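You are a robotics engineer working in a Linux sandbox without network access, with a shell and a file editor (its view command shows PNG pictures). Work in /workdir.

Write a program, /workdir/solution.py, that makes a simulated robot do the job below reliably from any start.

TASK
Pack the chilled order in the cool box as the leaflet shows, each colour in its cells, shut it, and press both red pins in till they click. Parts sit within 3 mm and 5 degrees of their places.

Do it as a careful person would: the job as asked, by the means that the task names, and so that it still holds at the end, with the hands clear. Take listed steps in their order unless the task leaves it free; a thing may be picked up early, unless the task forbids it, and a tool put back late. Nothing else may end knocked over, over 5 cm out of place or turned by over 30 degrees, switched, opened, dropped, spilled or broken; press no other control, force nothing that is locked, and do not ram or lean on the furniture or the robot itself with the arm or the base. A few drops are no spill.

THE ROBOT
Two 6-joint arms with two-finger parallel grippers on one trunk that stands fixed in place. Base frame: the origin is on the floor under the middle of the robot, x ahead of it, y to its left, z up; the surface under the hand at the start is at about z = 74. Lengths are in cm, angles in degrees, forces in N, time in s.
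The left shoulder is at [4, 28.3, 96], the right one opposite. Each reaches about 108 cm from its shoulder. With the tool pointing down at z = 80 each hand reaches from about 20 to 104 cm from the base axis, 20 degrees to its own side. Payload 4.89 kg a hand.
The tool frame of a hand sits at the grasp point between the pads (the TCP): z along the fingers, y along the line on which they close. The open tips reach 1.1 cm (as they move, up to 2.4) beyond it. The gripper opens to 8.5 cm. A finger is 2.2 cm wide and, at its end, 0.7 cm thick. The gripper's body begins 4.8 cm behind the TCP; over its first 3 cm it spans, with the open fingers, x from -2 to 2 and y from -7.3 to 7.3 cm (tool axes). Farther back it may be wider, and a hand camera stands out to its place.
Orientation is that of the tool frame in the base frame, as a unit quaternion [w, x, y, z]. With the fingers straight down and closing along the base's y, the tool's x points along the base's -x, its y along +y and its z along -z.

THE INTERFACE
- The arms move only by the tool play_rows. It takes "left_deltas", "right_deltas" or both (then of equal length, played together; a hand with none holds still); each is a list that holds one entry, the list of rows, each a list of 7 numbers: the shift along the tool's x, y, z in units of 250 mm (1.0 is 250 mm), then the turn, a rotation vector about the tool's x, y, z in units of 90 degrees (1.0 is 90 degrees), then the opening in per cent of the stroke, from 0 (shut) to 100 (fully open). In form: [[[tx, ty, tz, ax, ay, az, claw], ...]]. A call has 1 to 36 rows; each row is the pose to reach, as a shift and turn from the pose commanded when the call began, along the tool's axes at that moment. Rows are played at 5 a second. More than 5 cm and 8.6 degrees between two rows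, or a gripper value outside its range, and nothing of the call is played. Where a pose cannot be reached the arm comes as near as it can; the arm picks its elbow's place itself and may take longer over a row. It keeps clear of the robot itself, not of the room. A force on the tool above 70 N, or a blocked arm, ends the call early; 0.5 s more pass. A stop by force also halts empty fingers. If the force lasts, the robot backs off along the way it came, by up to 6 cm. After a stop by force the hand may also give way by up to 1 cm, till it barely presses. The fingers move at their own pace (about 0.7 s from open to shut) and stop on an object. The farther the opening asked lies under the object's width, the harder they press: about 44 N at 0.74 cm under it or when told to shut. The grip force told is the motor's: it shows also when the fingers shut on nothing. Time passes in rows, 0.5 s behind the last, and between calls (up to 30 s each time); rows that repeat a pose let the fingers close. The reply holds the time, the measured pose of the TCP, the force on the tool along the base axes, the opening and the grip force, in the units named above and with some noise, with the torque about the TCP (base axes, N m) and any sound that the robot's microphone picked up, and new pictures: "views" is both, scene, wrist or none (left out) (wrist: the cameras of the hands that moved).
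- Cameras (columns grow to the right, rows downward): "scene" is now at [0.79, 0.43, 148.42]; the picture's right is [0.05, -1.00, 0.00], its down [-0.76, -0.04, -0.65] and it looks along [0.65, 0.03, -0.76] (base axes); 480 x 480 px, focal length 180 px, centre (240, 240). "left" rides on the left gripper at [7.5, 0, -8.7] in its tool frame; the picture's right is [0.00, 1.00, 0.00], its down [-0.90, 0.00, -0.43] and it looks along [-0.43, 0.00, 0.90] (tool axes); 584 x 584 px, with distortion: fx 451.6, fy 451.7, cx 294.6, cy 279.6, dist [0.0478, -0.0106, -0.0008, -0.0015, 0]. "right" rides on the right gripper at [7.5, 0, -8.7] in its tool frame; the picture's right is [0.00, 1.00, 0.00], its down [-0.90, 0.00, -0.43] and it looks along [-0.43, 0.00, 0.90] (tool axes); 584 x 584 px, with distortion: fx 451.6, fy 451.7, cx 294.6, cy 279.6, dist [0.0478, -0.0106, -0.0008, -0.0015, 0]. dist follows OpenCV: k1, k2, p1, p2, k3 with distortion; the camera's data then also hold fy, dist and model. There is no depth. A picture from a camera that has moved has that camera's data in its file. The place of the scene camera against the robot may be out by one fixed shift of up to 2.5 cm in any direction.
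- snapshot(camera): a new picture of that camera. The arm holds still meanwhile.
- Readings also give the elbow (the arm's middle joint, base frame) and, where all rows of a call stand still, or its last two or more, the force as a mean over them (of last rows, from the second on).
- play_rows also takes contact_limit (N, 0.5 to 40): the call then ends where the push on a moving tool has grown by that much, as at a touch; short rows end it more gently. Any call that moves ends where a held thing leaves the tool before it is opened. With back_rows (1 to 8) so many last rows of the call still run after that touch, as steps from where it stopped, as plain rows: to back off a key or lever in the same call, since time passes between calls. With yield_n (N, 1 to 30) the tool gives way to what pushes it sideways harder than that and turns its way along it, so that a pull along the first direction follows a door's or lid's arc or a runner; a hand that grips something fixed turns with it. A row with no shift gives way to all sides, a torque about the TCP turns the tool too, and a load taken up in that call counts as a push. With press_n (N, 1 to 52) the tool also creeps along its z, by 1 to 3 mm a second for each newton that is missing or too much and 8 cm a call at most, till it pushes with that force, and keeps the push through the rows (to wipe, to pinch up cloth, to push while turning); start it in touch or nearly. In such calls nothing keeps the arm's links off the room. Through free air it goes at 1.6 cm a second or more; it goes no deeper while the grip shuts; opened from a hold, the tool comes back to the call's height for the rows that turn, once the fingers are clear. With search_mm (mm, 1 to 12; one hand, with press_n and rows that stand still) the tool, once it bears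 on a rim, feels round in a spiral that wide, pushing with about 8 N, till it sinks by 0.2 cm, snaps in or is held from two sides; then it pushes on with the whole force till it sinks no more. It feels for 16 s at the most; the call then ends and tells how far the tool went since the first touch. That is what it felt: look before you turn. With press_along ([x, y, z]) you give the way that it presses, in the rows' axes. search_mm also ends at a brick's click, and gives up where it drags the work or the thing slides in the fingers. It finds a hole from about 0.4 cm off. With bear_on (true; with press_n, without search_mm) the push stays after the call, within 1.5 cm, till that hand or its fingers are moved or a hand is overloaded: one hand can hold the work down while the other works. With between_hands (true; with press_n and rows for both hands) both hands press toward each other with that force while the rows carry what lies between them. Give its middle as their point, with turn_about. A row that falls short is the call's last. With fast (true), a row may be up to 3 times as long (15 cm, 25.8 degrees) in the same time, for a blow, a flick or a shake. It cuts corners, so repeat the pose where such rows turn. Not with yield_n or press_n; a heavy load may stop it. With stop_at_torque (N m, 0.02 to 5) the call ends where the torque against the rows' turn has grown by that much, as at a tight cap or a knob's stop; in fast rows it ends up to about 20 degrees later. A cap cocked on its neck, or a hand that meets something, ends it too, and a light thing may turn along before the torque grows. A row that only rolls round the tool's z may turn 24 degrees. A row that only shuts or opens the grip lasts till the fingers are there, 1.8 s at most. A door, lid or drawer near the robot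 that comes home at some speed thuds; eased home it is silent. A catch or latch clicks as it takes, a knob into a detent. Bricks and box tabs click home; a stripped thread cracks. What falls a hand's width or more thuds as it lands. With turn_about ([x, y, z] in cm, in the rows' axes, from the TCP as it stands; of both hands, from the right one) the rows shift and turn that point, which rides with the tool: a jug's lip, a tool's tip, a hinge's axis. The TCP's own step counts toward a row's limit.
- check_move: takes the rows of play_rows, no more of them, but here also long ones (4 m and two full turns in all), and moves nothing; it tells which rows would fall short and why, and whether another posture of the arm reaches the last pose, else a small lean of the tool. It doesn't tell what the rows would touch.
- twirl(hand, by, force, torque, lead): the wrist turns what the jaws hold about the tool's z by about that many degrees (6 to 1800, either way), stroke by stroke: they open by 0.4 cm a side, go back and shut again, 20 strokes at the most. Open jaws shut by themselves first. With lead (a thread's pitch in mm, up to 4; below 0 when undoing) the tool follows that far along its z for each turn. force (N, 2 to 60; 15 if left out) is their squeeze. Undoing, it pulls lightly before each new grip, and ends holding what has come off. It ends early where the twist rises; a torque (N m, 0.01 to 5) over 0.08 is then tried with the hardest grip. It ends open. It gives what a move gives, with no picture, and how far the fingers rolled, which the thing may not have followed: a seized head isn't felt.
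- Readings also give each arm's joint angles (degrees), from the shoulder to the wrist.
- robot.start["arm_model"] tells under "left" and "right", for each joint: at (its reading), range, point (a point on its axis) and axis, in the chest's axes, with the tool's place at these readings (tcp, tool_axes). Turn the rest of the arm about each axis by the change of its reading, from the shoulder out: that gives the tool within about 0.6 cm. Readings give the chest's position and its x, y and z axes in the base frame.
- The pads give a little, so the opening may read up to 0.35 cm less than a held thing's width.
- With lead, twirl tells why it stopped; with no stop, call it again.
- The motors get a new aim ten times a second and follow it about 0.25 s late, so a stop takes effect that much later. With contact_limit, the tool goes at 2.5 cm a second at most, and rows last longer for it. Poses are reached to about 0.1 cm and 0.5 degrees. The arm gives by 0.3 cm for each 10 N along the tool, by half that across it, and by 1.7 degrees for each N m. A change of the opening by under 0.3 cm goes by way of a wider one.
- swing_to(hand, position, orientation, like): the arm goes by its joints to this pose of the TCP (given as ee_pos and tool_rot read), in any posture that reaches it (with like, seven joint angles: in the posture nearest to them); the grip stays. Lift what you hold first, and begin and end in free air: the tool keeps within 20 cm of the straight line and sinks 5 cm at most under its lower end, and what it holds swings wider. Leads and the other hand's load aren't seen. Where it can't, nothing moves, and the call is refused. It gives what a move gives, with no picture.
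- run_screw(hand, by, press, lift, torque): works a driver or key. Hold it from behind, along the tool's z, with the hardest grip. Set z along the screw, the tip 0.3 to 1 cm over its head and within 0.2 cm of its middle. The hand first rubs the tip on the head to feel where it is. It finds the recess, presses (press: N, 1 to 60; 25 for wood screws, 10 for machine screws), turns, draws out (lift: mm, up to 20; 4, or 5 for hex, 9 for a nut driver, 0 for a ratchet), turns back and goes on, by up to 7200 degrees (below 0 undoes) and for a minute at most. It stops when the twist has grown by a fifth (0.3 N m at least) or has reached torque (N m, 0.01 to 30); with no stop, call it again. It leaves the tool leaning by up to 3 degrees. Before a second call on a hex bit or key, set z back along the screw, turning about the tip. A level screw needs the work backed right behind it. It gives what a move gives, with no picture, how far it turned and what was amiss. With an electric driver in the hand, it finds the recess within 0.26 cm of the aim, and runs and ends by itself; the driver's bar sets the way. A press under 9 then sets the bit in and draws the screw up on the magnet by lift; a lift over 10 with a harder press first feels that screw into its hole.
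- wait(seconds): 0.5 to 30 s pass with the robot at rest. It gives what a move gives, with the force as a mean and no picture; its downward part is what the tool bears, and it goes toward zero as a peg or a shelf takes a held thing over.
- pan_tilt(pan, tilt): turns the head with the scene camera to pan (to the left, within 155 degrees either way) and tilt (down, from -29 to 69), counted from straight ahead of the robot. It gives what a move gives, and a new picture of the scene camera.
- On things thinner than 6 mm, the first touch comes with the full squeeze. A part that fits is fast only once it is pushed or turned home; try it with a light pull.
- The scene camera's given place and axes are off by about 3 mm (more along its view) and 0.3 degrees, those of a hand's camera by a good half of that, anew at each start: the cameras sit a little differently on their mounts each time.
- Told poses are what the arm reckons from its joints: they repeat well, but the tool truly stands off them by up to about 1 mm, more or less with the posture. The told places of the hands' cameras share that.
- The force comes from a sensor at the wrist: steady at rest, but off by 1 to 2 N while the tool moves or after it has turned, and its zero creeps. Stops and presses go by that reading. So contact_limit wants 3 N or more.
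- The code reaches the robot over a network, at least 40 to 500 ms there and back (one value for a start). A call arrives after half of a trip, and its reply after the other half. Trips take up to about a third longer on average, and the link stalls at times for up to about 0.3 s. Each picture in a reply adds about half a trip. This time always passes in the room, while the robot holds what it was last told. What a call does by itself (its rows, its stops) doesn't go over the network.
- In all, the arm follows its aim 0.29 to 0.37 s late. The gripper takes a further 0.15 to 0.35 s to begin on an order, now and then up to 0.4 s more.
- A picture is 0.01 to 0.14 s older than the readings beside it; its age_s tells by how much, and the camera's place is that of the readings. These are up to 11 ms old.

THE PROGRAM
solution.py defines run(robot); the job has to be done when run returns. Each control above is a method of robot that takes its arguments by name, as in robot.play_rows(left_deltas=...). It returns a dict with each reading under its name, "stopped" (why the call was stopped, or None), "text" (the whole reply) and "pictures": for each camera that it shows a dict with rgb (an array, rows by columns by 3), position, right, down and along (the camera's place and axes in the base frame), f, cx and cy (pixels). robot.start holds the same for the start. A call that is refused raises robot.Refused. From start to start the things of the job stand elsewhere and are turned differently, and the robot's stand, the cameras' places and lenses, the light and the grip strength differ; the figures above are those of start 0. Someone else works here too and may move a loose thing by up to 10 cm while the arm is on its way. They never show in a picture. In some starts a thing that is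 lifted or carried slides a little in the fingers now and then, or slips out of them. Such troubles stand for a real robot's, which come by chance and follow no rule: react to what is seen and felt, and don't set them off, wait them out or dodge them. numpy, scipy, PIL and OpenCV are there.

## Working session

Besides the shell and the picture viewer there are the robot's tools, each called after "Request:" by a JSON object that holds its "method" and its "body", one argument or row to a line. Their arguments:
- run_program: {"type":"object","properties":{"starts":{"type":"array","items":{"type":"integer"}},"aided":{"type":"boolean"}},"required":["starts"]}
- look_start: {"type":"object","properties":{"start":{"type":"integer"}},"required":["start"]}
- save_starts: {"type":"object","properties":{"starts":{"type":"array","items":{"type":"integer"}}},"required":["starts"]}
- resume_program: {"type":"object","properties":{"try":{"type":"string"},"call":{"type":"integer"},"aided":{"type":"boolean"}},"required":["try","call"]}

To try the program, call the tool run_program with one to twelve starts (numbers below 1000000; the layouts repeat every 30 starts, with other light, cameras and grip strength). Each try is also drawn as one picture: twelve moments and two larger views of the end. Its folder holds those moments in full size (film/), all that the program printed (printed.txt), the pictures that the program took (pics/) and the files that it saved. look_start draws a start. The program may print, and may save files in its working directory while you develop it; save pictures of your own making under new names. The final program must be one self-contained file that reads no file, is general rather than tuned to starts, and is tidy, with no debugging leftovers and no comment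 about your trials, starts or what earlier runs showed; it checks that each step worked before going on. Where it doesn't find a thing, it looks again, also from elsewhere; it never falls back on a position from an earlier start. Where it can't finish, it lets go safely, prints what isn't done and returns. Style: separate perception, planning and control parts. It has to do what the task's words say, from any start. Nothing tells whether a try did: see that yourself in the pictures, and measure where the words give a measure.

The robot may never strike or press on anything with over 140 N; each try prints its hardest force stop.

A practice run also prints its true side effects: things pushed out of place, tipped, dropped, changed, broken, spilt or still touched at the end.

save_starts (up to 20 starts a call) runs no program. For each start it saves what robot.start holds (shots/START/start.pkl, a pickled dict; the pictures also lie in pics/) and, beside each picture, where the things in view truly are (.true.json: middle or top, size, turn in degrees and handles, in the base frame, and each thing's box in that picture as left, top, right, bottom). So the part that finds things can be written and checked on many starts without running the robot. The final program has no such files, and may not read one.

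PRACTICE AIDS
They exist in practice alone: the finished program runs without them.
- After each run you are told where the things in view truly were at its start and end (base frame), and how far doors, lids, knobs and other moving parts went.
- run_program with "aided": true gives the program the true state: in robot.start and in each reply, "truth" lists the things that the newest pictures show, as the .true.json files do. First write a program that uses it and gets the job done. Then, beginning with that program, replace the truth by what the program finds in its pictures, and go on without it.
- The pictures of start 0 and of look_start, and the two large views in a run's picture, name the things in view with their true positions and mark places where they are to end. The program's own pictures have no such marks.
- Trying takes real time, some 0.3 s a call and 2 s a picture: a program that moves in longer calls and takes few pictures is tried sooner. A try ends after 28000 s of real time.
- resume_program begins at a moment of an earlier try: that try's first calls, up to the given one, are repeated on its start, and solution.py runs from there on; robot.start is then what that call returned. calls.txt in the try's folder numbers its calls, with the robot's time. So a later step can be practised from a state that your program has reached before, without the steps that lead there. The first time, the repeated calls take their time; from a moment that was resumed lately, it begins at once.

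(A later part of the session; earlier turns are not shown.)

```bash
cd /workdir; cat > dev/brief.sh <<'E'
grep -E 'DROP|TROUBLE|\] pick|\] shove|update [0-9]|let_go|hand_over' runs/$1/log.txt | sed 's/array//g; s/ missing \[\]//; s/ gone \[\]//; s/ block//g; s/ juice//g; s/temperature //g; s/  */ /g' | grep -v 'it was let fall' | cut -c1-150
E
for s in 6; do echo == $s; sh dev/brief.sh 018_start$s; done
```

```text
== 6
[24 89] update 21 views 111.2s new []
[24 89] pick brown strip right at[-19.03 8.46 77.62] tilt0 grip0 slant0/0 -> 1 [-2.1 0. 76.8]
[40 172] pick brown strip left at[-14.03 8.54 77.6 ] tilt0 grip0 slant0/0 -> 0 [ 2.1 0. 76.8]
[57 230] pick yellow strip left at[-18.95 -8.06 77.66] tilt0 grip0 slant0/0 -> 0 [ 0. 2.1 76.8]
[73 286] pick yellow strip left at[-13.94 -8.03 77.69] tilt0 grip0 slant0/0 -> 1 [ 0. -2.1 76.8]
[89 346] pick ice right at[ -0.49 -41.1 79.71] tilt0 grip0 slant0/0 -> 3 [-3.23 -8.3 76.8 ]
[101 387] pick ice right at[-31.35 -18.08 76.73] tilt90 grip0 slant45/45 -> None [-36.96 -4.66 74. ]
[111 432] pick ice left at[-36.96 -4.66 78.53] tilt0 grip0 slant0/0 -> 0 [ 3.23 8.3 76.8 ]
[117 452] DROP ice [ 2.49 7.69 87.14]
[125 480] update 5 views 4.5s new [('ice', ([ 2.32, 7.46, 85.68]), 179)]
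[125 480] pick ice right at[ 2.32 7.46 85.68] tilt179 grip4 slant53/37 -> None [-39.67 -30.9 76.8 ]
[127 505] TROUBLE pick the right arm fell short
[133 524] update 5 views 3.9s gone [('ice', ([ 2.24, 7.45, 85.68]))] new [('ice', ([ 3.05, 11.28, 84.47]), 98)]
[133 524] shove ice left at[ 3.05 11.28 84.47] tilt98 slant0 roll-0 SHOVE [0.94 7.94 0. ]
[144 580] update 5 views 1.4s new [('ice', ([ 7.43, 16.73, 78.05]), 90)]
[144 580] pick ice left at[-30.36 7.51 75.01] tilt90 grip3 slant22/67 -> None [-31.49 23.28 74. ]
[154 628] pick ice left at[-31.49 23.28 78.53] tilt0 grip0 slant0/0 -> 1 [-3.23 8.3 76.8 ]
[165 666] pick ice left at[ 7.43 16.73 78.05] tilt90 grip4 slant0/0 -> None [-42.88 -17.19 76.8 ]
[175 714] pick ice right at[-39.7 -13.97 76.8 ] tilt90 grip0 slant67/23 -> 2 [ 3.23 -8.3 76.8 ]
[187 767] pick ice right at[-13.61 -50.6 75.03] tilt90 grip3 slant22/23 -> None [-34.66 -4.77 75.05]
[189 787] TROUBLE pick the ice is not where it was
[195 807] update 5 views 0.9s new [('ice', ([-22.56, -53.49, 75.02]), 90)]
[195 807] pick ice right at[-22.56 -53.49 75.02] tilt90 grip3 slant30/30 -> None [-34.66 -4.77 75.05]
[205 858] pick ice right at[-31.49 -1.55 75.05] tilt90 grip3 slant37/52 -> None [-31.49 13.97 74. ]
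[215 907] pick ice left at[-31.49 13.97 78.53] tilt0 grip0 slant23/23 -> 0 [ 3.23 8.3 76.8 ]
[221 927] DROP ice [-1.95 8.99 88.47]
[228 952] update 5 views 4.8s new [('ice', ([ 2.98, 18.66, 82.66]), 110)]
[228 952] pick ice left at[ 2.98 18.66 82.66] tilt110 grip2 slant42/68 -> None [-30.12 10.86 74. ]
[238 1005] pick ice left at[-30.12 10.86 78.53] tilt0 grip0 slant0/0 -> 0 [ 3.23 8.3 76.8 ]
[249 1042] pick logger right at[ 13.41 -37.41 78.24] tilt0 grip0 slant7/8 -> 0 [ 0. 0. 76.8]
[255 1064] DROP logger [ 3.28 -5.57 86.86]
[263 1091] update 5 views 7.6s new [('logger', ([ 5.29, -3.16, 85.02]), 48)]
[263 1091] pick logger left at[ 5.29 -3.16 85.02] tilt48 grip1 slant10/45 -> None [-39.7 -13.97 74. ]
[274 1148] pick logger left at[-39.7 -13.97 78.3 ] tilt0 grip0 slant0/0 -> 0 [ 0. 0. 76.8]
[279 1164] DROP logger [-4.04 -3.3 87.32]
[287 1193] update 5 views 5.8s new [('logger', ([-4.42, -5.2 , 84.89]), 31)]
[287 1193] pick logger left at[-4.42 -5.2 84.89] tilt31 grip0 slant16/15 -> 0 [ 0. 0. 76.8]
[298 1235] pick kale right at[ -7.6 -31.16 79.58] tilt0 grip0 slant0/0 -> 1 [-4.2 0. 76.8]
[310 1277] pick kale right at[ 13.5 -28.87 78.34] tilt0 grip0 slant15/15 -> 0 [ 4.2 -0. 76.8]
[315 1293] DROP kale [ 5.06 -1.74 86.01]
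[322 1316] update 5 views 6.1s new [('kale', ([-0.21, -5.05, 83.47]), 94)]
[322 1316] pick kale left at[-0.21 -5.05 83.47] tilt94 slant30 roll-30 SNATCH w3.6+0.0 d0.6 False
[328 1356] let_go 
[339 1397] update 5 views 6.6s new [('kale', ([-29.95, -1.37, 75.74]), 90)]
[339 1397] pick kale left at[-29.95 -1.37 75.74] tilt90 grip0 slant38/52 -> None [-30.12 13.97 74. ]
[349 1452] pick kale left at[-30.12 13.97 78.4 ] tilt0 grip0 slant0/0 -> 0 [ 4.2 -0. 76.8]
[360 1489] pick beet right at[ 5.47 -41.79 79.56] tilt0 grip0 slant0/0 -> 1 [ 0. -4.2 76.8]
[366 1513] DROP beet [ 2.18 -9.76 86.98]
[373 1538] update 5 views 1.7s gone [('pin', ([ 6.05, -21.14, 77.23]))] new [('beet', ([ 0.19, -31.15, 76.99]), 90), ('pin', ([ 9.59, -19.69, 76.23]),
[373 1538] pick beet left at[-27.96 -23.18 78.34] tilt0 grip0 slant0/0 -> 1 [ 0. -4.2 76.8]
[385 1587] pick carrot right at[ -6.48 -41.35 79.54] tilt0 grip0 slant0/0 -> None [-30.12 10.86 74. ]
[396 1657] pick beet right at[ 0.19 -31.15 76.99] tilt90 slant0 roll-0 SNATCH w3.6+0.0 d1.1 False
[401 1707] let_go 
[412 1743] update 5 views 1.1s new [('beet', ([-30.02, -1.58, 75.77]), 90)]
[412 1743] pick beet right at[-30.02 -1.58 75.77] tilt90 grip0 slant38/52 -> None [-36.96 -20.17 74. ]
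[422 1794] pick beet left at[-36.96 -20.17 78.4 ] tilt0 grip0 slant8/8 -> 0 [ 0. 4.2 76.8]
[434 1836] pick carrot right at[-27.99 -12.84 78.35] tilt0 grip0 slant0/0 -> 3 [-4.2 -4.2 76.8]
[446 1884] pick carrot left at[-30.12 10.86 78.4 ] tilt0 grip0 slant0/0 -> 2 [-4.2 4.2 76.8]
[452 1909] DROP carrot [-8.27 5.3 87.91]
[459 1938] update 5 views 6.3s new [('carrot', ([-10.18, 5.5 , 79.61]), 0)]
[459 1938] pick carrot left at[-10.18 5.5 79.61] tilt0 grip0 slant0/0 -> 2 [-4.2 4.2 76.8]
[470 1984] pick carrot right at[ -4.01 -48.65 78.36] tilt0 grip0 slant7/8 -> 1 [ 4.2 -4.2 76.8]
[482 2025] pick carrot left at[-26.9 -30.1 78.34] tilt0 grip0 slant8/8 -> 0 [ 4.2 4.2 76.8]
[494 2069] pick lid left at[-5.56 27.42 78.76] tilt0 grip0 slant0/0 -> 0 [ 0. 0. 82.8]
[505 2102] pick pin right at[ 2.26 -31.61 77.23] tilt0 grip0 slant0/0 -> 0 [ 0. -13.8 82.55]
[507 2113] TROUBLE pick the pin is not where it was
[512 2134] update 5 views 2.1s new [('pin', ([ 0.29, -36.56, 77.17]), 179)]
[512 2134] pick pin right at[ 0.29 -36.56 77.17] tilt179 grip4 slant53/38 -> None [-28.79 -2.97 75. ]
[522 2184] pick pin right at[-27.38 -1.55 75. ] tilt90 grip2 slant37/53 -> 0 [ 0. -13.8 82.55]
[532 2226] shove pin right at[ 9.86 -19.59 76.23] tilt90 slant20 roll0 SHOVE [ 0.57 -1.92 0. ]
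[543 2274] update 5 views 0.5s new [('pin', ([ 9.94, -20.12, 76.2 ]), 90)]
[543 2274] shove pin right at[ 9.94 -20.12 76.2 ] tilt90 slant20 roll0 SHOVE [-2.05 -7.73 0. ]
[554 2319] update 5 views 0.6s new [('pin', ([ 16.93, -23.78, 74.96]), 90)]
[554 2319] shove pin right at[ 16.93 -23.78 74.96] tilt90 slant40 roll0 SHOVE [1.99 0.21 0. ]
[565 2368] update 5 views 1.8s new [('pin', ([ 18.21, -23.63, 74.72]), 75)]
[565 2368] shove pin right at[ 18.21 -23.63 74.72] tilt75 slant40 roll40 SHOVE [1.98 0.27 0. ]
[576 2416] update 5 views 1.8s new [('pin', ([ 19.52, -23.59, 74.79]), 77)]
[576 2416] shove pin right at[ 19.52 -23.59 74.79] tilt77 slant55 roll0 SHOVE [1.98 0.25 0. ]
[588 2471] update 5 views 0.5s new [('pin', ([ 20.52, -23.68, 74.97]), 90)]
[588 2471] shove pin right at[ 20.52 -23.68 74.97] tilt90 slant55 roll0 SHOVE [2. 0.08 0. ]
[599 2522] update 5 views 2.1s new [('pin', ([ 21.42, -23.95, 74.75]), 76)]
```

```bash
cd /workdir; sh dev/brief.sh 018_start17 | sed -n 6,26p; echo; sh dev/brief.sh 018_start3 | grep -B4 -A5 'no room\|not where'
```

```text
[89 299] pick ice right at[-28.54 0.09 78.51] tilt0 grip0 slant0/0 -> 2 [ 3.23 -8.3 76.8 ]
[101 335] pick ice left at[-10.58 -22.9 79.65] tilt0 grip0 slant0/0 -> 0 [ 3.23 8.3 76.8 ]
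[107 353] DROP ice [ 3.23 8.3 87. ]
[114 375] update 5 views 3.0s new [('ice', ([ 2.1 , 8.5 , 85.09]), 22)]
[114 375] pick ice left at[ 2.1 8.5 85.09] tilt22 grip0 slant15/7 -> 3 [-3.23 -8.3 76.8 ]
[116 385] TROUBLE pick the ice is not where it was
[121 397] update 5 views 3.7s new [('ice', ([ 2.3 , 8.5 , 84.49]), 158)]
[121 397] shove ice left at[ 2.3 8.5 84.49] tilt158 slant0 roll-0 SHOVE [-3.53 -1.88 0. ]
[122 413] TROUBLE shove the ice is not where it was
[127 431] update 5 views 3.4s new [('ice', ([ 2.07, 8.5 , 85.1 ]), 21)]
[127 431] pick ice left at[ 2.07 8.5 85.1 ] tilt21 slant1 roll-1 SNATCH w2.1+0.0 d1.0 False
[132 447] let_go 
[143 483] update 5 views 1.0s new [('ice', ([-30.34, 4.38, 76.75]), 90)]
[143 483] pick ice right at[-26.13 -8.89 78.48] tilt0 grip0 slant0/0 -> 1 [-3.23 8.3 76.8 ]
[155 518] pick ice right at[-28.87 -26. 78.47] tilt0 grip0 slant7/7 -> 0 [ 3.23 8.3 76.8 ]
[166 554] pick ice left at[-30.34 4.38 76.75] tilt90 grip0 slant45/45 -> None [-30.12 -10.86 74. ]
[177 601] pick ice left at[-30.12 -10.86 78.52] tilt0 grip0 slant0/0 -> 3 [-3.23 -8.3 76.8 ]
[182 613] DROP ice [-3.9 -8.55 87.04]
[189 635] update 5 views 3.8s new [('ice', ([ -1.91, -11.38, 84.46]), 96)]
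[189 635] pick ice left at[ -1.91 -11.38 84.46] tilt96 slant6 roll6 SNATCH w5.6+0.0 d1.0 False
[194 672] let_go 

[163 649] let_go 
[174 689] update 5 views 1.1s new [('ice', ([-30.38, -32.6 , 76.85]), 90)]
[174 689] pick ice right at[-30.38 -32.6 76.85] tilt90 grip0 slant22/68 -> None [-30.12 13.97 74.01]
[185 740] pick ice right at[-30.12 13.97 78.53] tilt0 grip0 slant8/8 -> 3 [-3.23 -8.3 76.8 ]
[187 752] TROUBLE pick the right hand has no room
[193 777] update 5 views 0.6s new []
[193 777] pick ice left at[-29.66 14.23 78.57] tilt0 grip0 slant7/7 -> 3 [-3.23 -8.3 76.8 ]
[199 800] DROP ice [-4.77 -5.7 87.68]
[206 827] update 5 views 3.8s new [('ice', ([ 1.6 , -5.2 , 84.63]), 90)]
[206 827] shove ice left at[ 1.6 -5.2 84.63] tilt90 slant20 roll20 SHOVE [-2.36 3.23 0. ]
--
[269 1088] pick logger left at[ 1.48 -4.87 86.06] tilt1 grip0 slant7/8 -> 0 [ 0. 0. 76.8]
[275 1116] DROP logger [ 1.28 -3.99 89.56]
[281 1134] update 5 views 6.4s new [('logger', ([-1.82, -4.14, 83.55]), 72)]
[281 1134] shove logger left at[-1.82 -4.14 83.55] tilt72 slant0 roll0 SHOVE [2. 0.02 0. ]
[282 1149] TROUBLE shove the logger is not where it was
[287 1164] update 5 views 5.2s new [('logger', ([-1.92, -4.31, 83.61]), 73)]
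[287 1164] pick logger left at[-1.92 -4.31 83.61] tilt73 slant28 roll-28 SNATCH w3.5+0.0 d0.6 False
[292 1186] let_go 
[303 1222] update 5 views 1.8s new [('logger', ([-30.34, -33.25, 75.73]), 90)]
[303 1222] pick logger left at[-30.34 -33.25 75.73] tilt90 grip1 slant45/45 -> None [-30.12 1.55 74.01]
```

```bash
cd /workdir && wc -l src/*.py && cat src/40_planning.py
```

```text
   261 src/10_geometry.py
   367 src/20_models.py
   594 src/30_perception.py
   626 src/40_planning.py
   155 src/50_control.py
   377 src/60_job.py
  2380 total
# ======================================================================================
# Planning: clearance, routes, viewpoints, grasps and the moves that bring a part to its place
# ======================================================================================

PARKED = {"left": np.array([-22.0, -18.0, 108.0, 90.0, 90.0, 0.0]), "right": np.array([0.0, -25.0, 112.0, 87.0, 90.0, 0.0])}
WIDE_PLAY, CLOSE_PLAY = 1.3, 0.6        # how much wider than the part the fingers are opened
STANDOFF = 3.0                          # the last stretch down to a part, or to the table, is upright
LAST_BIT = 0.3                          # a part may slide down this far into its place by itself
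LEANS = np.arange(-135, 136, 7.5)       # of the hand against a part's axis, about the line on which it closes
SPINS = np.arange(0, 360, 15)
DETOURS = [(pan, lift, bend, lift + bend, 0, 0) for pan in (-25, 0, 25) for lift, bend in ((0, -25), (25, -25))]
SIDESTEPS = [np.zeros(3), *np.vstack([size * turn("z", SPINS[::2])[:, :3, 0] for size in (0.4, 1.0, 2.0)])]
SWAY = np.sin(np.arange(18) * np.pi / 3)
MOVE_COST = 3.0                         # of one more move, against the costs of awkward holds
TAKER_BACK, GIVER_BACK = 18.0, 9.0      # how far the hands stand back before and after a hand-over
TAKER_OPENING = 3.0


class Trouble(Exception):
    """A step that did not work out."""


class NoWay(Trouble):
    """A move that was not begun, as no free way was found for it."""


@dataclass(frozen=True)
class Load:
    """A part in the fingers, with its pose in the tool frame."""
    kind: Kind
    grip: Grip
    in_hand: np.ndarray

    @property
    def skin(self):
        return apply(self.in_hand, self.kind.shape.skin)


@dataclass(frozen=True)
class Move:
    """A part is taken by one hand and brought to the target.

    That may be one of the leaflet's places, a stopover, or a pose in the air where the other hand takes it over.
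    With no target the part is just laid out in the open; with no grip the shut fingers slide it to the target."""
    part: Part
    side: str
    load: Load
    target: np.ndarray | None
    place: int | None = None
    taken_over: Load | None = None
    lengthwise: bool = False    # whether the fingers come and go along their own length instead of from above

    @property
    def grasp(self):
        return self.part.pose @ inverse(self.load.in_hand)

    @property
    def is_rough(self):
        """Whether it leaves open where the part comes to lie."""
        return self.target is None or self.load.grip is None

    @property
    def delivery(self):
        return self.grasp if self.target is None else self.target @ inverse(self.load.in_hand)


def clearance(side, joints, opening, bodies, load=None, other=None):
    """The smallest gap, up to 3 cm, between the arm (with its load) and the bodies, for each posture."""
    gaps = np.full(len(joints), -np.inf)
    possible = ~np.isnan(joints[:, 0])
    if not possible.any():
        return gaps
    tools = arm_frames(side, joints[possible])[3]
    balls = hand_balls(round(opening, 1))
    if load is not None:
        balls = np.vstack([balls, np.pad(load.skin, ((0, 0), (0, 1)))])
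    links, link_radii = link_balls(side, joints[possible])
    centres = np.concatenate([apply(tools, balls[:, :3]), links], axis=1)
    radii = np.r_[balls[:, 3], link_radii]

    def gap_to(mine, theirs, their_radii):
        apart = np.linalg.norm(centres[:, mine, None] - theirs[..., None, :, :], axis=-1)
        return (apart - radii[mine, None] - their_radii).min(axis=(1, 2))

    big = np.flatnonzero(radii > 0.9)
    gap = np.minimum(3.0, gap_to(big[big < len(balls)], links[:, 10:], link_radii[10:]))
    if other is not None:
        gap = np.minimum(gap, gap_to(big, *other))
    flat, flat_radii = centres.reshape(-1, 3), np.tile(radii, len(centres))
    lows, highs = (flat - flat_radii[:, None] - 3.0).T.copy(), (flat + flat_radii[:, None] + 3.0).T.copy()
    for body in bodies:
        low, high = body.bounds
        near = np.flatnonzero(np.all((lows < high[:, None]) & (highs > low[:, None]), axis=0))
        if len(near):
            np.minimum.at(gap, near // len(radii), body.distance(flat[near], flat_radii[near]))
    gaps[possible] = gap
    return gaps


def arm_balls(side, joints, opening=None):
    """The whole arm as balls for the other arm to keep away from, with a wide berth unless the opening is given."""
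    centres, radii = link_balls(side, joints)
    hand = np.array([(0, 0, -4, 11), (0, 0, -13, 11)]) if opening is None else hand_balls(round(opening, 1))
    return np.vstack([centres, apply(arm_frames(side, joints)[3], hand[:, :3])]), np.r_[radii, hand[:, 3]]


def opposite(side):
    return "left" if side == "right" else "right"


def sweep(side, start, end):
    """Postures on the straight way in joint space, one row of motion apart."""
    tools = arm_frames(side, np.linspace(start, end, 13))[3]
    travel = np.linalg.norm(np.diff(tools[:, :3, 3], axis=0), axis=1).max() * 12
    rotation = np.degrees(Rotation.from_matrix(inverse(tools[:-1])[:, :3, :3] @ tools[1:, :3, :3]).magnitude()).max() * 12
    return np.linspace(start, end, int(max(travel / 4.4, rotation / 7.8)) + 2)[1:]


def lifted(side, tool, rises):
    """The pose raised by each amount, and drawn in toward the shoulder as far as the arm's reach demands.

    Those that the arm cannot reach even so are left out."""
    inward = unit((shoulder(side) - tool[:3, 3]) * (1, 1, 0))
    options = np.tile(tool, (len(rises), 9, 1, 1))
    options[..., :3, 3] += np.multiply.outer(rises, UP + np.outer(np.linspace(0, 1, 9), inward))
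    reachable = ~np.isnan(arm_joints(side, options)[..., 0])
    return options[np.arange(len(rises)), reachable.argmax(axis=1)][reachable.any(axis=1)]


def standoff(tool, lengthwise=False):
    """The pose from which open fingers close in on a part: as nearly straight above as their slant allows."""
    closing = tool[:3, 1]
    return tool @ shift(z=-2 * STANDOFF) if lengthwise else moved(tool, STANDOFF * unit(UP - closing[2] * closing))


def ledge(scene, side, kind, pose):
    """The offset from a strip's place to a ledge beside it, which is level with the mouth that its ends must enter."""
    x, y, _ = scene.local([pose[:3, 3]])[0]
    offset = (np.sign(x), 0.0, WALL_Z - FLOOR_Z) if kind is BROWN else (0.0, SIDES[side] * LIP_Y - y, LIP_Z - FLOOR_Z)
    return scene.station[:3, :3] @ offset


def swaying(width, depth):
    """Poses of a strip that sways from side to side as it sinks."""
    return np.array([shift(0.0, width * s, -z) for s, z in zip(SWAY, np.linspace(0.0, depth, len(SWAY)))])


def threading(half_length):
    """Poses of a strip, from one on top of a tight mouth, that wiggle one end in and then the other."""
    corner = half_length, 0.0, 0.0
    dipped = about(corner, turn("y", 4.0))
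    first_end = shift(-0.2, 0.0, 0.25) @ swaying(0.12, 0.7) @ dipped
    home = [shift(x, 0.0, -0.45) @ dipped for x in (-0.1, 0.0, 0.1)]
    other_end = shift(0.1, 0.0, -0.45) @ about(corner, turn("z", SWAY) @ turn("y", np.linspace(4.0, 0.0, len(SWAY))))
    return np.array([*first_end, *home, *other_end, shift(0.05, 0.0, -0.6), shift(0.0, 0.0, -0.8)])


def strain(joints):
    """A cost for postures near the ends of the elbow's bend, the wrist's sway or the hand's roll."""
    bend, sway, roll = np.abs([joints[..., 2] - 90.0, joints[..., 4] - 90.0, joints[..., 5]])
    return (np.maximum(0.0, bend - 50.0) / 12 + np.maximum(0.0, sway - 45.0) / 15
            + np.maximum(0.0, roll - 155.0) / 5 + roll / 400)


@lru_cache(maxsize=None)
def grip_frames(kind):
    """The tool's poses in the part's frame for each grip, lean and spin."""
    return np.array([grip.frame @ turn("z", SPINS) @ turn("y", LEANS)[:, None] @ POINTING_DOWN
                     @ shift(z=grip.depth - fingertip(grip.width)) for grip in kind.grips])


def pinching_frames(part):
    """Yields turns of the tool whose pads nearly face two sides of a part, each with the normal of those sides."""
    if part.kind.is_round:
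        normals = (part.pose @ turn("z", np.degrees(np.arctan2(*part.pose[2, 1::-1])) + SPINS[:12]))[:, :3, 1]
    else:
        normals = {grip.width: (part.pose @ grip.frame @ turn("z", grip.spins[0]))[:3, 1] for grip in part.kind.grips}.values()
    for normal in normals:
        heading, slope = np.degrees([np.arctan2(-normal[0], normal[1]), np.arctan2(normal[2], np.hypot(*normal[:2]))])
        rolls = [slope] if part.kind.is_round else [slope, *range(-45, 46, 15)]
        for roll, lean in product(rolls, range(-60, 61, 20)):
            if max(abs(roll), abs(roll - slope)) < 46.0:
                yield turn("z", heading) @ turn("x", roll) @ turn("y", lean) @ POINTING_DOWN, normal


def pinches(part):
    """Yields ways to pinch a part wherever it offers two opposite sides: the tool's pose, the grip and its cost."""
    rows, (places, normals, _) = part.shape.edge_samples, part.shape.patches
    points = apply(part.pose, np.vstack([rows[:, :3], rows[:, :3], places]))
    normals = np.vstack([rows[:, 6:9], rows[:, 9:12], normals]) @ part.pose[:3, :3].T
    for frame, normal in pinching_frames(part):
        (x, y, z), across = (points @ frame[:3, :3]).T, points @ normal
        sides = [s * normals @ normal > 0.97 for s in (-1, 1)]
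        for station in np.linspace(x.min() - 0.5, x.max() + 0.5, int(np.ptp(x)) + 3):
            between = np.abs(x - station) < 1.05
            first, second = sorted(z[between & side].min(initial=np.inf) for side in sides)
            if not second < first + 2.0:
                continue
            for depth in (0.6, 1.1) if part.kind.is_round else (0.18, 0.5, 1.0):
                held = between & (z < second + depth)
                width, span = np.ptp(across[held]), np.ptp(y[held])
                if np.ptp(across[held & (sides[0] | sides[1])]) > width - 0.05 and span + CLOSE_PLAY < STROKE:
                    pads = frame @ shift(station, y[held].min() + span / 2, second + depth)
                    lever = np.linalg.norm((part.middle - pads[:3, 3])[:2])
                    grip = Grip(inverse(part.pose) @ pads, width, depth, skew=max(span - width, 0.0))
                    cost = 0.4 / depth + second - first + grip.skew + lever / 5 + (angle_between(frame[:3, 2], -UP) / 35) ** 2
                    for spin in (0, 180):
                        yield pads @ shift(z=-fingertip(width)) @ turn("z", spin), grip, cost


def slides(scene, part):
    """Level offsets by which a part may slide, each with a cost that is the lower the more room the part gains."""
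    skin, length = apply(part.pose, part.shape.skin), part.pose[:3, np.argmax(part.shape.high - part.shape.low)]
    headings = np.degrees(np.arctan2(length[1], length[0])) + np.arange(0, 360, 30)
    offsets = turn("z", headings)[:, None, :3, 0] * np.arange(9.0)[:, None]
    bodies = [body for body in scene.obstacles(part) if body.bounds[1][2] > skin[:, 2].min() + 0.3]
    points = skin + offsets[:, :, None]
    gaps = np.min([body.distance(points.reshape(-1, 3), far=6.0) for body in bodies], axis=0).reshape(points.shape[:3])
    jammed = np.maximum.accumulate(np.maximum(0.0, -gaps.min(axis=2)), axis=1)
    return zip(offsets[:, [2, 4, 8]].reshape(-1, 3), (2 * jammed - gaps.mean(axis=2))[:, [2, 4, 8]].ravel())


def strokes(part, ahead):
    """Poses from which shut fingers, going ahead, push a part or drag it by a level top; and their costs."""
    places, normals, _ = part.shape.patches
    spots, across = apply(part.pose, places), np.cross(UP, ahead)
    centre, ground = spots.mean(axis=0), part.bounds[0][2]
    frames = np.array([turn("z", heading) @ turn("y", lean) @ turn("z", spin) @ POINTING_DOWN
                       for heading in np.degrees(np.arctan2(ahead[1], ahead[0])) + np.arange(0, 360, 45)
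                       for lean in (0, 20, 40, 55) for spin in ((0, 90, 180, 270) if lean else (0,))])
    tips = apply(frames, list(product(both(1.1), both(0.7), [fingertip(0.0)])))
    frames[:, :3, 3] = -np.mean(tips, axis=1, where=tips[..., 2:] < tips[..., 2:].min(axis=1, keepdims=True) + 0.01)
    lead = np.max(tips @ ahead, axis=1) + frames[:, :3, 3] @ ahead
    level = (normals @ part.pose[2, :3] > 0.9) & (not part.kind.is_round)
    aims = [(np.tile(spot + 0.1 * UP, (len(frames), 1)), 1.0) for spot in spots[level][:8]]
    for aim in [centre, *(centre + spots[:6]) / 2]:
        aim = np.r_[aim[:2], max(aim[2] - 0.6, ground + 0.25)]
        met = spots[(np.abs((spots - aim) @ across) < 0.7) & (spots[:, 2] > aim[2] + 0.25)]
        if len(met):
            aims.append((aim - np.outer(np.max((aim - met) @ ahead) + lead + 0.6, ahead), 0.0))
    tools = np.vstack([twist(np.pad(points, ((0, 0), (0, 3)))) @ frames for points, _ in aims])
    costs = np.concatenate([cost + np.abs((points - centre) @ across) / 2 for points, cost in aims])
    return tools, costs + angle_between(tools[:, :3, 2], -UP) / 70


def upright_rise(scene, kind, pose):
    """How far a part must go straight up from the pose before it is free."""
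    return kind.entry + 1.5 if scene.at_box(pose) or kind is PIN else STANDOFF


class Holds:
    """The cost of each way (side, grip, lean, spin) in which a hand can hold the part at one pose."""

    def __init__(self, planner, part, place=None):
        self.planner, self.part, self.place = planner, part, place
        kind, scene = part.kind, planner.scene
        self.tools = part.pose @ grip_frames(kind)
        self.cost = np.full((len(SIDES), *self.tools.shape[:3]), np.inf)
        self.checked = set()
        held = part if place is None else Part(kind, moved(part.pose, LAST_BIT * UP))
        bodies = scene.obstacles(part) + [held]
        slant = angle_between(self.tools[..., :3, 2], -UP)
        sensible = (np.abs(self.tools[..., 2, 1]) < (0.2 if kind.is_round else 0.8)) & (slant < 91.0)
        if place is not None:
            sensible &= slant < kind.lean_limit + 1
        for (s, side), (g, grip) in product(enumerate(SIDES), enumerate(kind.grips)):
            usable = sensible[g] & np.isin(SPINS, grip.spins or SPINS)
            tools = held.pose @ grip_frames(kind)[g][usable]
            gaps = planner.gaps(side, tools, grip.width + CLOSE_PLAY, bodies)
            free = gaps > 0.05
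            gaps[free] = np.minimum(gaps[free], planner.gaps(side, tools[free], grip.width, bodies[:-1]))
            cost = (slant[g][usable] / 35) ** 2 + strain(arm_joints(side, tools)) + g / 4
            cost += 4 * np.maximum(0.0, 0.4 - gaps)
            cost += sum(2.0 * (np.abs(tools - tool).max(axis=(1, 2)) < 0.6) for tool in planner.spoilt)
            if not scene.at_box(part.pose):
                cost[free] += planner.gaps(side, tools[free], grip.width + WIDE_PLAY, bodies[:-1]) < 0.1
            self.cost[s, g][usable] = np.where(gaps > 0.05, cost, np.inf)
< truncated lines 286-406 >
...t lift a fallen part along a way, shifted sideways so that it rubs on as little as may be."""
        bodies = self.scene.obstacles()
        options = [path(tool, moved(tool, step + 0.3 * np.linalg.norm(step) * UP), *moved(np.array(way), step), spacing=0.8)
                   for step in SIDESTEPS]
        rubbing = [np.maximum(0.0, 0.4 - self.gaps(side, poses, load.grip.width, bodies, load)).sum() for poses in options]
        return options[np.argmin(rubbing)]

    def viewpoint(self, side, target, distance, like, avoid=()):
        """A tool pose whose camera sees the target from that distance, turned as nearly as may be like a given one.

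        Lines of sight to avoid may be listed. Returns None if there is no such pose."""
        headings, leans, extra = np.array(list(product(range(-180, 180, 10), range(-20, 51, 10), (-3, 0, 5)))).T
        tools = turn("z", headings) @ turn("y", -leans) @ POINTING_DOWN
        sight = (tools @ CAMERA_MOUNT)[:, :3, :3] @ (0.0, -np.sin(np.radians(8)), np.cos(np.radians(8)))
        eyes = target - (distance + extra)[:, None] * sight
        tools[:, :3, 3] = eyes - tools[:, :3, :3] @ CAMERA_MOUNT[:3, 3]
        cost = np.degrees(Rotation.from_matrix(like[:3, :3].T @ tools[:, :3, :3]).magnitude()) / 30
        cost += np.abs(leans) / 25 + np.abs(extra) / 4 + strain(arm_joints(side, tools)) / 2
        for line in avoid:
            cost += np.maximum(0.0, 35.0 - angle_between(sight, line)) / 4
        order = np.argsort(cost)[:np.isfinite(cost).sum()]
        screens = [body for body in self.scene.obstacles() if body.distance(np.array([target]))[0] > 0.5]
        for batch in np.array_split(order, len(order) // 20 + 1):
            for k, gap in zip(batch, self.gaps(side, tools[batch], STROKE, self.transit_bodies())):
                if gap > 1.5 and not any(body.hides(np.array([target]), eyes[k])[0] for body in screens):
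                    return tools[k]
        return None

    def free_spots(self, kind, count):
        """Roomy, level places on the table for a part of the kind, the handiest first."""
        scene, radius = self.scene, min(kind.shape.radius, 9.0)
        spots = scene.spread((TABLE_X[0] + 9, 0.0), (-45.0, 45.0), 77.5, 30)
        room = np.min([body.distance(spots, far=25.0) for body in scene.obstacles()
                       if body.shape not in (TABLE, BOARD)], axis=0) - radius
        cost = np.maximum(0.0, 5.0 - room) / 2 + np.abs(spots[:, 1] + 8.0) / 25 + np.abs(spots[:, 0] - 58.0) / 15
        cost[(room < 1.0) | (np.abs(scene.off_board(spots)) < radius)] = np.inf
        chosen = []
        while len(chosen) < count and np.isfinite(cost.min()):
            chosen.append(spots[np.argmin(cost)])
            cost[np.linalg.norm(spots - chosen[-1], axis=1) < 12.0] = np.inf
        return chosen

    def stopovers(self, kind, standing):
        """The ways, standing or lying, in which a part may be set down to be taken anew."""
        scene = self.scene
        if standing and kind in SOCKETS:
            parts = [Part(kind, scene.station @ pose) for pose in SOCKETS[kind]]
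            return [part for part in parts if all(other.gap(part) > 0.3 for other in scene.parts)]
        yaws = range(0, 360, 45) if not standing else [0] if kind.is_round else range(0, 180, 45)
        poses = [kind.resting(rest, *spot[:2], yaw, scene.surface(spot))
                 for spot in self.free_spots(kind, 5 if standing else 3)
                 for rest in kind.rests if (rest is UPRIGHT) == standing for yaw in yaws]
        return [Part(kind, pose) for pose in poses
                if all(body.distance(apply(pose, kind.shape.skin) + 0.3 * UP).min() > 0.1 for body in scene.obstacles())]

    def meeting(self, side, load):
        """A pose in the air at which the other hand can take over a load by its first grip, and that hand's load."""
        kind, other, bodies = load.kind, opposite(side), self.transit_bodies()
        x, y, z, yaw, roll, spin = np.array(list(product(
            (45, 55, 65), (-12, 0, 12), (105, 115), range(0, 360, 20), range(-90, 91, 15), kind.grips[0].spins))).T
        poses = turn("z", yaw) @ turn("x", roll)
        poses[:, :3, 3] = np.transpose([x, y, z])
        holds = grip_frames(kind)[0, np.searchsorted(LEANS, 0), np.searchsorted(SPINS, spin)]
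        giver = arm_joints(side, (poses @ inverse(load.in_hand))[:, None] @ [np.eye(4), shift(z=-GIVER_BACK)])
        taker = arm_joints(other, (poses @ holds)[:, None] @ [np.eye(4), shift(z=-TAKER_BACK)])
        cost = strain(giver).sum(axis=1) + strain(taker).sum(axis=1) + np.abs(np.abs(roll) - 45) / 45 + (y * y) / 300
        wide = load.grip.width + WIDE_PLAY
        for k in np.argsort(cost)[:min(np.isfinite(cost).sum(), 300)]:
            if min(clearance(side, giver[k], wide, bodies, load, arm_balls(other, taker[k, 0], TAKER_OPENING)).min(),
                   clearance(other, taker[k], TAKER_OPENING, bodies, None, arm_balls(side, giver[k, 0], wide)).min(),
                   clearance(other, taker[k, 1:], TAKER_OPENING, [], None, arm_balls(side, giver[k, 0]))[0]) > 0.6:
                return poses[k], Load(kind, kind.grips[0], inverse(holds[k]))
        return None

    def hand_over(self, sources):
        """A move that lifts a fallen strip by its edges and holds it out to the other hand, or None."""
        for holds in sources:
            racks = Planner(self.scene.without([holds.part])).stopovers(holds.part.kind, True)
            for side, load in islice(holds.choices(), 8 if racks else 0):
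                meeting = self.meeting(side, load)
                if meeting:
                    return Move(holds.part, side, load, meeting[0], taken_over=meeting[1])
        return None

    def onward_move(self, parts):
        """The move that best brings one of the parts toward an empty place, if need be by way of stopovers, or None."""
        kind = parts[0].kind
        sources = [Holds(self, part) for part in parts]
        places = [Holds(self, Part(kind, pose), number) for number, pose in self.scene.open_places(kind).items()]
        move, cost = cheapest_chain(sources, [], places)
        stopovers = []
        for moves, standing in ((2, True), (4, False)):
            if cost > moves * MOVE_COST + 2:
                stopovers += [Holds(self, part) for part in self.stopovers(kind, standing)]
                move, cost = cheapest_chain(sources, stopovers, places)
        return self.hand_over(sources) if move is None and kind in STRIPS else move

    def snatch(self, part):
        """A move that takes a fallen part however it can be pinched, to lay it out in the open, or None."""
        options = list(pinches(part))
        tools, bodies = np.array([tool for tool, _, _ in options]), self.scene.obstacles(part)
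        openings = np.array([np.ceil(5 * (grip.span + CLOSE_PLAY)) / 5 for _, grip, _ in options])
        costs = np.tile([cost for _, _, cost in options], (len(SIDES), 1))
        for cost, side in zip(costs, SIDES):
            cost += strain(arm_joints(side, tools))
            cost += sum(2.0 * (np.abs(tools - tool).max(axis=(1, 2)) < 0.6) for tool in self.spoilt)
        order = np.argsort(costs, axis=None)[:np.isfinite(costs).sum()]
        for batch in np.array_split(order, len(order) // 400 + 1):
            hands, picks = np.unravel_index(batch, costs.shape)
            gaps = np.zeros(len(batch))
            for hand, opening in set(zip(hands, openings[picks])):
                alike = (hands == hand) & (openings[picks] == opening)
                gaps[alike] = self.gaps(list(SIDES)[hand], tools[picks[alike]], opening, bodies + [part])
            for k in np.argsort(costs[hands, picks] + 4 * np.maximum(0.0, 0.4 - gaps)):
                side, (tool, grip, _) = list(SIDES)[hands[k]], options[picks[k]]
                load = Load(part.kind, grip, inverse(tool) @ part.pose)
                for lengthwise in (False, True) if gaps[k] > 0.05 else ():
                    way = self.way_out(side, tool, grip.span + CLOSE_PLAY, None, part, lengthwise)
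                    if way:
                        passing = self.gaps(side, path(tool, *way, spacing=0.7), grip.width, bodies, load)
                        if passing.min() > min(passing[0], 0.0) - 0.6:
                            return Move(part, side, load, None, lengthwise=lengthwise)
        return None

    def shove(self, part):
        """A move that slides a fallen part toward the open with shut fingers, or None."""
        bodies, ranked = self.scene.obstacles(part), sorted(slides(self.scene, part), key=lambda slide: slide[1])
        for batch in (ranked[:14], ranked[14:]):
            options = []
            for offset, base in batch:
                tools, costs = strokes(part, unit(offset))
                costs += base + sum(np.abs(tools - tool)[:, :3, 3].max(axis=1) < 2.0 for tool in self.spoilt)
                for side in SIDES:
                    free = self.gaps(side, tools, 0.0, bodies + [part]) > 0.05
                    free[free] = self.gaps(side, moved(tools[free], offset), 0.0, bodies) > 0.05
                    options += [(cost + strain(arm_joints(side, tool)), side, tool, offset)
                                for cost, tool in zip(costs[free], tools[free])]
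            for _, side, tool, offset in sorted(options, key=lambda option: option[0]):
                ends = tool, moved(tool, offset)
                for lengthwise in (False, True) if self.gaps(side, straight(*ends, 0.7), 0.0, bodies).min() > 0.05 else ():
                    if all(self.way_out(side, end, 0.0, None, part, lengthwise) for end in ends):
                        load = Load(part.kind, None, inverse(tool) @ part.pose)
                        return Move(part, side, load, moved(part.pose, offset), lengthwise=lengthwise)
        return None

    def clearing_move(self, parts):
        """A move that takes away a loose neighbour which keeps the hands from the parts, or None."""
        def apart(other):
            return min(other.distance(part.middle[None], far=30.0)[0] for part in parts)

        def would_free(others):
            planner = Planner(self.scene.without(others))
            return planner.onward_move(parts) or stuck and any(map(planner.snatch, parts))

        neighbours = sorted((other for other in self.scene.parts
                             if not other.packed and other not in parts and apart(other) < 14.0), key=apart)
        stuck = neighbours and not any(map(self.snatch, parts))
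        if not neighbours or not would_free(neighbours):
            return None
        for count, other in enumerate(neighbours, 1):
            if would_free(neighbours[:count]):
                for standing in (True, False):
                    away = [Holds(self, spot) for spot in self.stopovers(other.kind, standing) if apart(spot) > 15.0]
                    move = cheapest_chain([Holds(self, other)], [], away)[0] if away else None
                    if move:
                        return move
        return None

    def next_move(self, kind, failures=0):
        """The next move for a kind of part. One that is at the box but not in its place comes first.

        After failures in a row with a fallen part, the rougher ways of getting at it take their turn."""
        parts = self.scene.loose(kind)
        if not parts:
            raise Trouble(f"the {kind.name} is not to be found")
        parts = [part for part in parts if self.scene.at_box(part.pose)] or parts
        ways = [(self.onward_move, parts), (self.clearing_move, parts), *product((self.snatch, self.shove), parts)]
        if failures > 1 and all(part.is_fallen for part in parts):
            ways[:0] = product([(self.shove, self.snatch)[failures % 2]], parts)
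        for way, subject in ways:
            move = way(subject)
            if move:
                return move
        raise Trouble(f"no hand can get at the {kind.name}")

    def move_aside(self, side, load):
        """A move that sets a held part down out of the way, standing if it can be."""
        for standing in (True, False):
            parts = [Part(load.kind, spot.pose @ turn("z", spin)) for spot in self.stopovers(load.kind, standing)
                     for spin in (SPINS if load.kind.is_round else (0, 180))]
            tools = np.array([part.pose @ inverse(load.in_hand) for part in parts]).reshape(-1, 4, 4)
            cost = angle_between(tools[:, :3, 2], -UP) / 35 + strain(arm_joints(side, tools))
            cost[~(self.gaps(side, tools, load.grip.width + CLOSE_PLAY, self.scene.obstacles()) > 0.05)] = np.inf
            cost[np.abs(tools[:, 2, 1]) > 0.5] = np.inf
            for k in np.argsort(cost)[:np.isfinite(cost).sum()]:
                if self.way_out(side, tools[k], load.grip.width + CLOSE_PLAY, load):
                    return Move(parts[k], side, load, parts[k].pose)
        raise Trouble(f"there is no place to set the {load.kind.name} down")

    def over_free_spot(self, side, load):
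        """A pose from which the hand can lower its load onto a free spot, turned so that it comes to lie flat."""
        opening, bodies = load.grip.span + WIDE_PLAY, self.scene.obstacles()
        tools = np.vstack([turn("z", SPINS) @ turn("x", roll) @ turn("y", lean) @ POINTING_DOWN
                           for roll, lean in product((-20, 0, 20), range(-60, 61, 10))])
        balls = np.vstack([hand_balls(round(opening, 1)), np.pad(load.skin, ((0, 0), (0, 1)))])
        lowest = np.min(apply(tools, balls[:, :3])[..., 2] - balls[:, 3], axis=1)
        middles = apply(tools @ load.in_hand, [load.kind.shape.middle])[:, 0]
        for spot in self.free_spots(load.kind, 5):
            tools[:, :3, 3] = np.c_[spot[:2] - middles[:, :2], self.scene.surface(spot) + 0.3 - lowest]
            cost = middles[:, 2] - lowest + angle_between(tools[:, :3, 2], -UP) / 250 + strain(arm_joints(side, tools)) / 2
            for k in np.argsort(cost)[:np.isfinite(cost).sum()]:
                way = straight(tools[k], moved(tools[k], 16.0 * UP), 1.0)
                if self.gaps(side, np.array([tools[k], *way]), opening, bodies, load).min() > 0.1:
                    return way[-1]
        raise Trouble("the table has no free spot")

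    def press_pose(self, pin):
        """The hand, and its pose, whose shut fingers best rest on a pin's head."""
        tools = moved(pin.pose, (PIN.shape.high[2] + fingertip(0.0)) * UP) @ turn("z", SPINS) @ POINTING_DOWN
        choices = []
        for side in SIDES:
            gaps = self.gaps(side, moved(tools, -PIN_TRAVEL * UP), 0.0, self.scene.obstacles(pin))
            choices += [(strain(arm_joints(side, tool)) - gap, side, tool) for gap, tool in zip(gaps, tools) if gap > 0.3]
        for _, side, tool in sorted(choices, key=lambda choice: choice[0]):
            if self.way_out(side, tool, 0.0, None, pin):
                return side, tool
        raise Trouble("no hand can get at a pin")
```

```bash
cd /workdir && sed -n 284,408p src/40_planning.py
```

```text
        """The cheapest spin for a side, grip and lean, or None if it proves to have no way out and is struck."""
        spin = np.argmin(self.cost[key])
        if (key, spin) not in self.checked:
            self.checked.add((key, spin))
            side, tool, load = list(SIDES)[key[0]], self.tools[key[1:]][spin], self.load(key, spin)
            if any(self.planner.way_out(side, tool, load.grip.width + CLOSE_PLAY, carried, self.part) is None
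                   for carried in (load, None)):
                self.cost[key][spin] = np.inf
                return None
        return spin

    def move_to(self, other):
        """The cheapest move from this pose to the other one, or None if a hold had to be struck."""
        totals = self.cost.min(axis=-1) + other.cost.min(axis=-1)
        key = np.unravel_index(np.argmin(totals), totals.shape)
        spins = self.best_spin(key), other.best_spin(key)
        if None in spins:
            return None
        load = self.load(key, spins[0])
        return Move(self.part, list(SIDES)[key[0]], load, other.tools[key[1:]][spins[1]] @ load.in_hand, other.place)

    def choices(self):
        """Yields the hands and loads that have a way out, the cheapest first."""
        while np.isfinite(self.cost.min()):
            key = np.unravel_index(np.argmin(self.cost), self.cost.shape)[:3]
            spin = self.best_spin(key)
            if spin is not None:
                self.cost[key][spin] = np.inf
                yield list(SIDES)[key[0]], self.load(key, spin)


def cheapest_chain(sources, stopovers, places):
    """The first move and the cost of the cheapest chain of moves from a source, by stopovers, to a place."""
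    nodes = sources + stopovers + places
    while True:
        costs = np.array([node.cost.min(axis=-1).ravel() for node in nodes])
        links = np.array([(row + costs).min(axis=1) for row in costs]) + MOVE_COST
        links[:, :len(sources)] = links[len(nodes) - len(places):] = np.inf
        totals, previous, _ = dijkstra(links, indices=range(len(sources)), min_only=True, return_predecessors=True)
        stops = [len(nodes) - len(places) + np.argmin(totals[-len(places):])]
        if np.isinf(totals[stops[0]]):
            return None, np.inf
        while previous[stops[0]] >= 0:
            stops.insert(0, previous[stops[0]])
        moves = list(takewhile(bool, (nodes[a].move_to(nodes[b]) for a, b in zip(stops, stops[1:]))))
        if len(moves) == len(stops) - 1:
            return moves[0], totals[stops[-1]]


class Planner:
    """Plans for one arm at a time; the other one is taken to be parked."""

    def __init__(self, scene):
        self.scene = scene
        self.spoilt = []        # tool poses at which things went wrong, and which are better not tried again

    def gaps(self, side, tools, opening, bodies, load=None):
        parked = arm_balls(opposite(side), PARKED[opposite(side)])
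        return clearance(side, arm_joints(side, tools), opening, bodies, load, parked)

    def transit_bodies(self, without=None):
        return self.scene.obstacles(without) + self.scene.bodies([CLUTTER])

    def route(self, side, start, end, opening, other, load=None):
        """Tool poses that lead from one posture to another above everything on the table."""
        bodies = self.transit_bodies()
        nodes = [start, end]
        for joints in (start, end):
            nodes += list(arm_joints(side, lifted(side, arm_frames(side, joints)[3], [-4.0, 5.0, 12.0, 20.0])))
        nodes += [np.array([pan, 10.0, 85.0, 95.0, 90.0, roll])
                  for pan in {start[0], end[0], 15.0} for roll in {start[5], end[5]}]

        def gap(postures):
            return clearance(side, postures, opening, bodies, load, other).min()

        for margin in np.minimum((1.2, 0.3), gap(np.array([start, end])) - 0.2):
            queue, settled = [(0, (0,))], set()
            while queue:
                queue.sort()
                rows, way = queue.pop(0)
                if way[-1] in settled or len(way) > 1 and gap(sweep(side, nodes[way[-2]], nodes[way[-1]])) < margin:
                    continue
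                if way[-1] == 1:
                    return arm_frames(side, np.vstack([sweep(side, nodes[a], nodes[b]) for a, b in zip(way, way[1:])]))[3]
                settled.add(way[-1])
                queue += [(rows + 1 + len(sweep(side, nodes[way[-1]], nodes[k])), way + (k,))
                          for k in range(len(nodes)) if k not in settled]
            nodes += [np.clip(joints + step, JOINT_LOW, JOINT_HIGH) for joints in (start, end) for step in DETOURS]
        raise NoWay(f"the {side} arm has no free way")

    def opening(self, side, tool, grip, part, lengthwise=False):
        """How far to open the fingers around a part: wide where there is room for it."""
        wide = grip.span + WIDE_PLAY
        roomy = (not self.scene.at_box(part.pose) and self.way_out(side, tool, wide, None, part, lengthwise)
                 and self.gaps(side, tool[None], wide, self.scene.obstacles(part))[0] > 0.1)
        return wide if roomy else grip.span + CLOSE_PLAY

    def way_out(self, side, tool, opening, load=None, without=None, lengthwise=False):
        """The two corners of the way from a low pose up to where the hand can travel freely, or None."""
        if load is None:
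            corner = standoff(tool, lengthwise)
        else:
            corner = moved(tool, upright_rise(self.scene, load.kind, tool @ load.in_hand) * UP)
        tops = lifted(side, corner, np.arange(0.0, 20.0))
        free = np.flatnonzero(self.gaps(side, tops, opening, self.transit_bodies(without), load) > 1.0)
        if not len(free):
            return None
        bodies = self.scene.obstacles(without)
        if min(self.gaps(side, straight(tool, corner, 0.7), opening, bodies).min(),
               self.gaps(side, straight(corner, tops[free[0]], 1.0), opening, bodies, load).min()) < 0.05:
            return None
        return corner, tops[free[0]]

    def ease_out(self, side, tool, way, load):
        """Poses that lift a fallen part along a way, shifted sideways so that it rubs on as little as may be."""
        bodies = self.scene.obstacles()
        options = [path(tool, moved(tool, step + 0.3 * np.linalg.norm(step) * UP), *moved(np.array(way), step), spacing=0.8)
                   for step in SIDESTEPS]
        rubbing = [np.maximum(0.0, 0.4 - self.gaps(side, poses, load.grip.width, bodies, load)).sum() for poses in options]
        return options[np.argmin(rubbing)]

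    def viewpoint(self, side, target, distance, like, avoid=()):
        """A tool pose whose camera sees the target from that distance, turned as nearly as may be like a given one.

        Lines of sight to avoid may be listed. Returns None if there is no such pose."""
```

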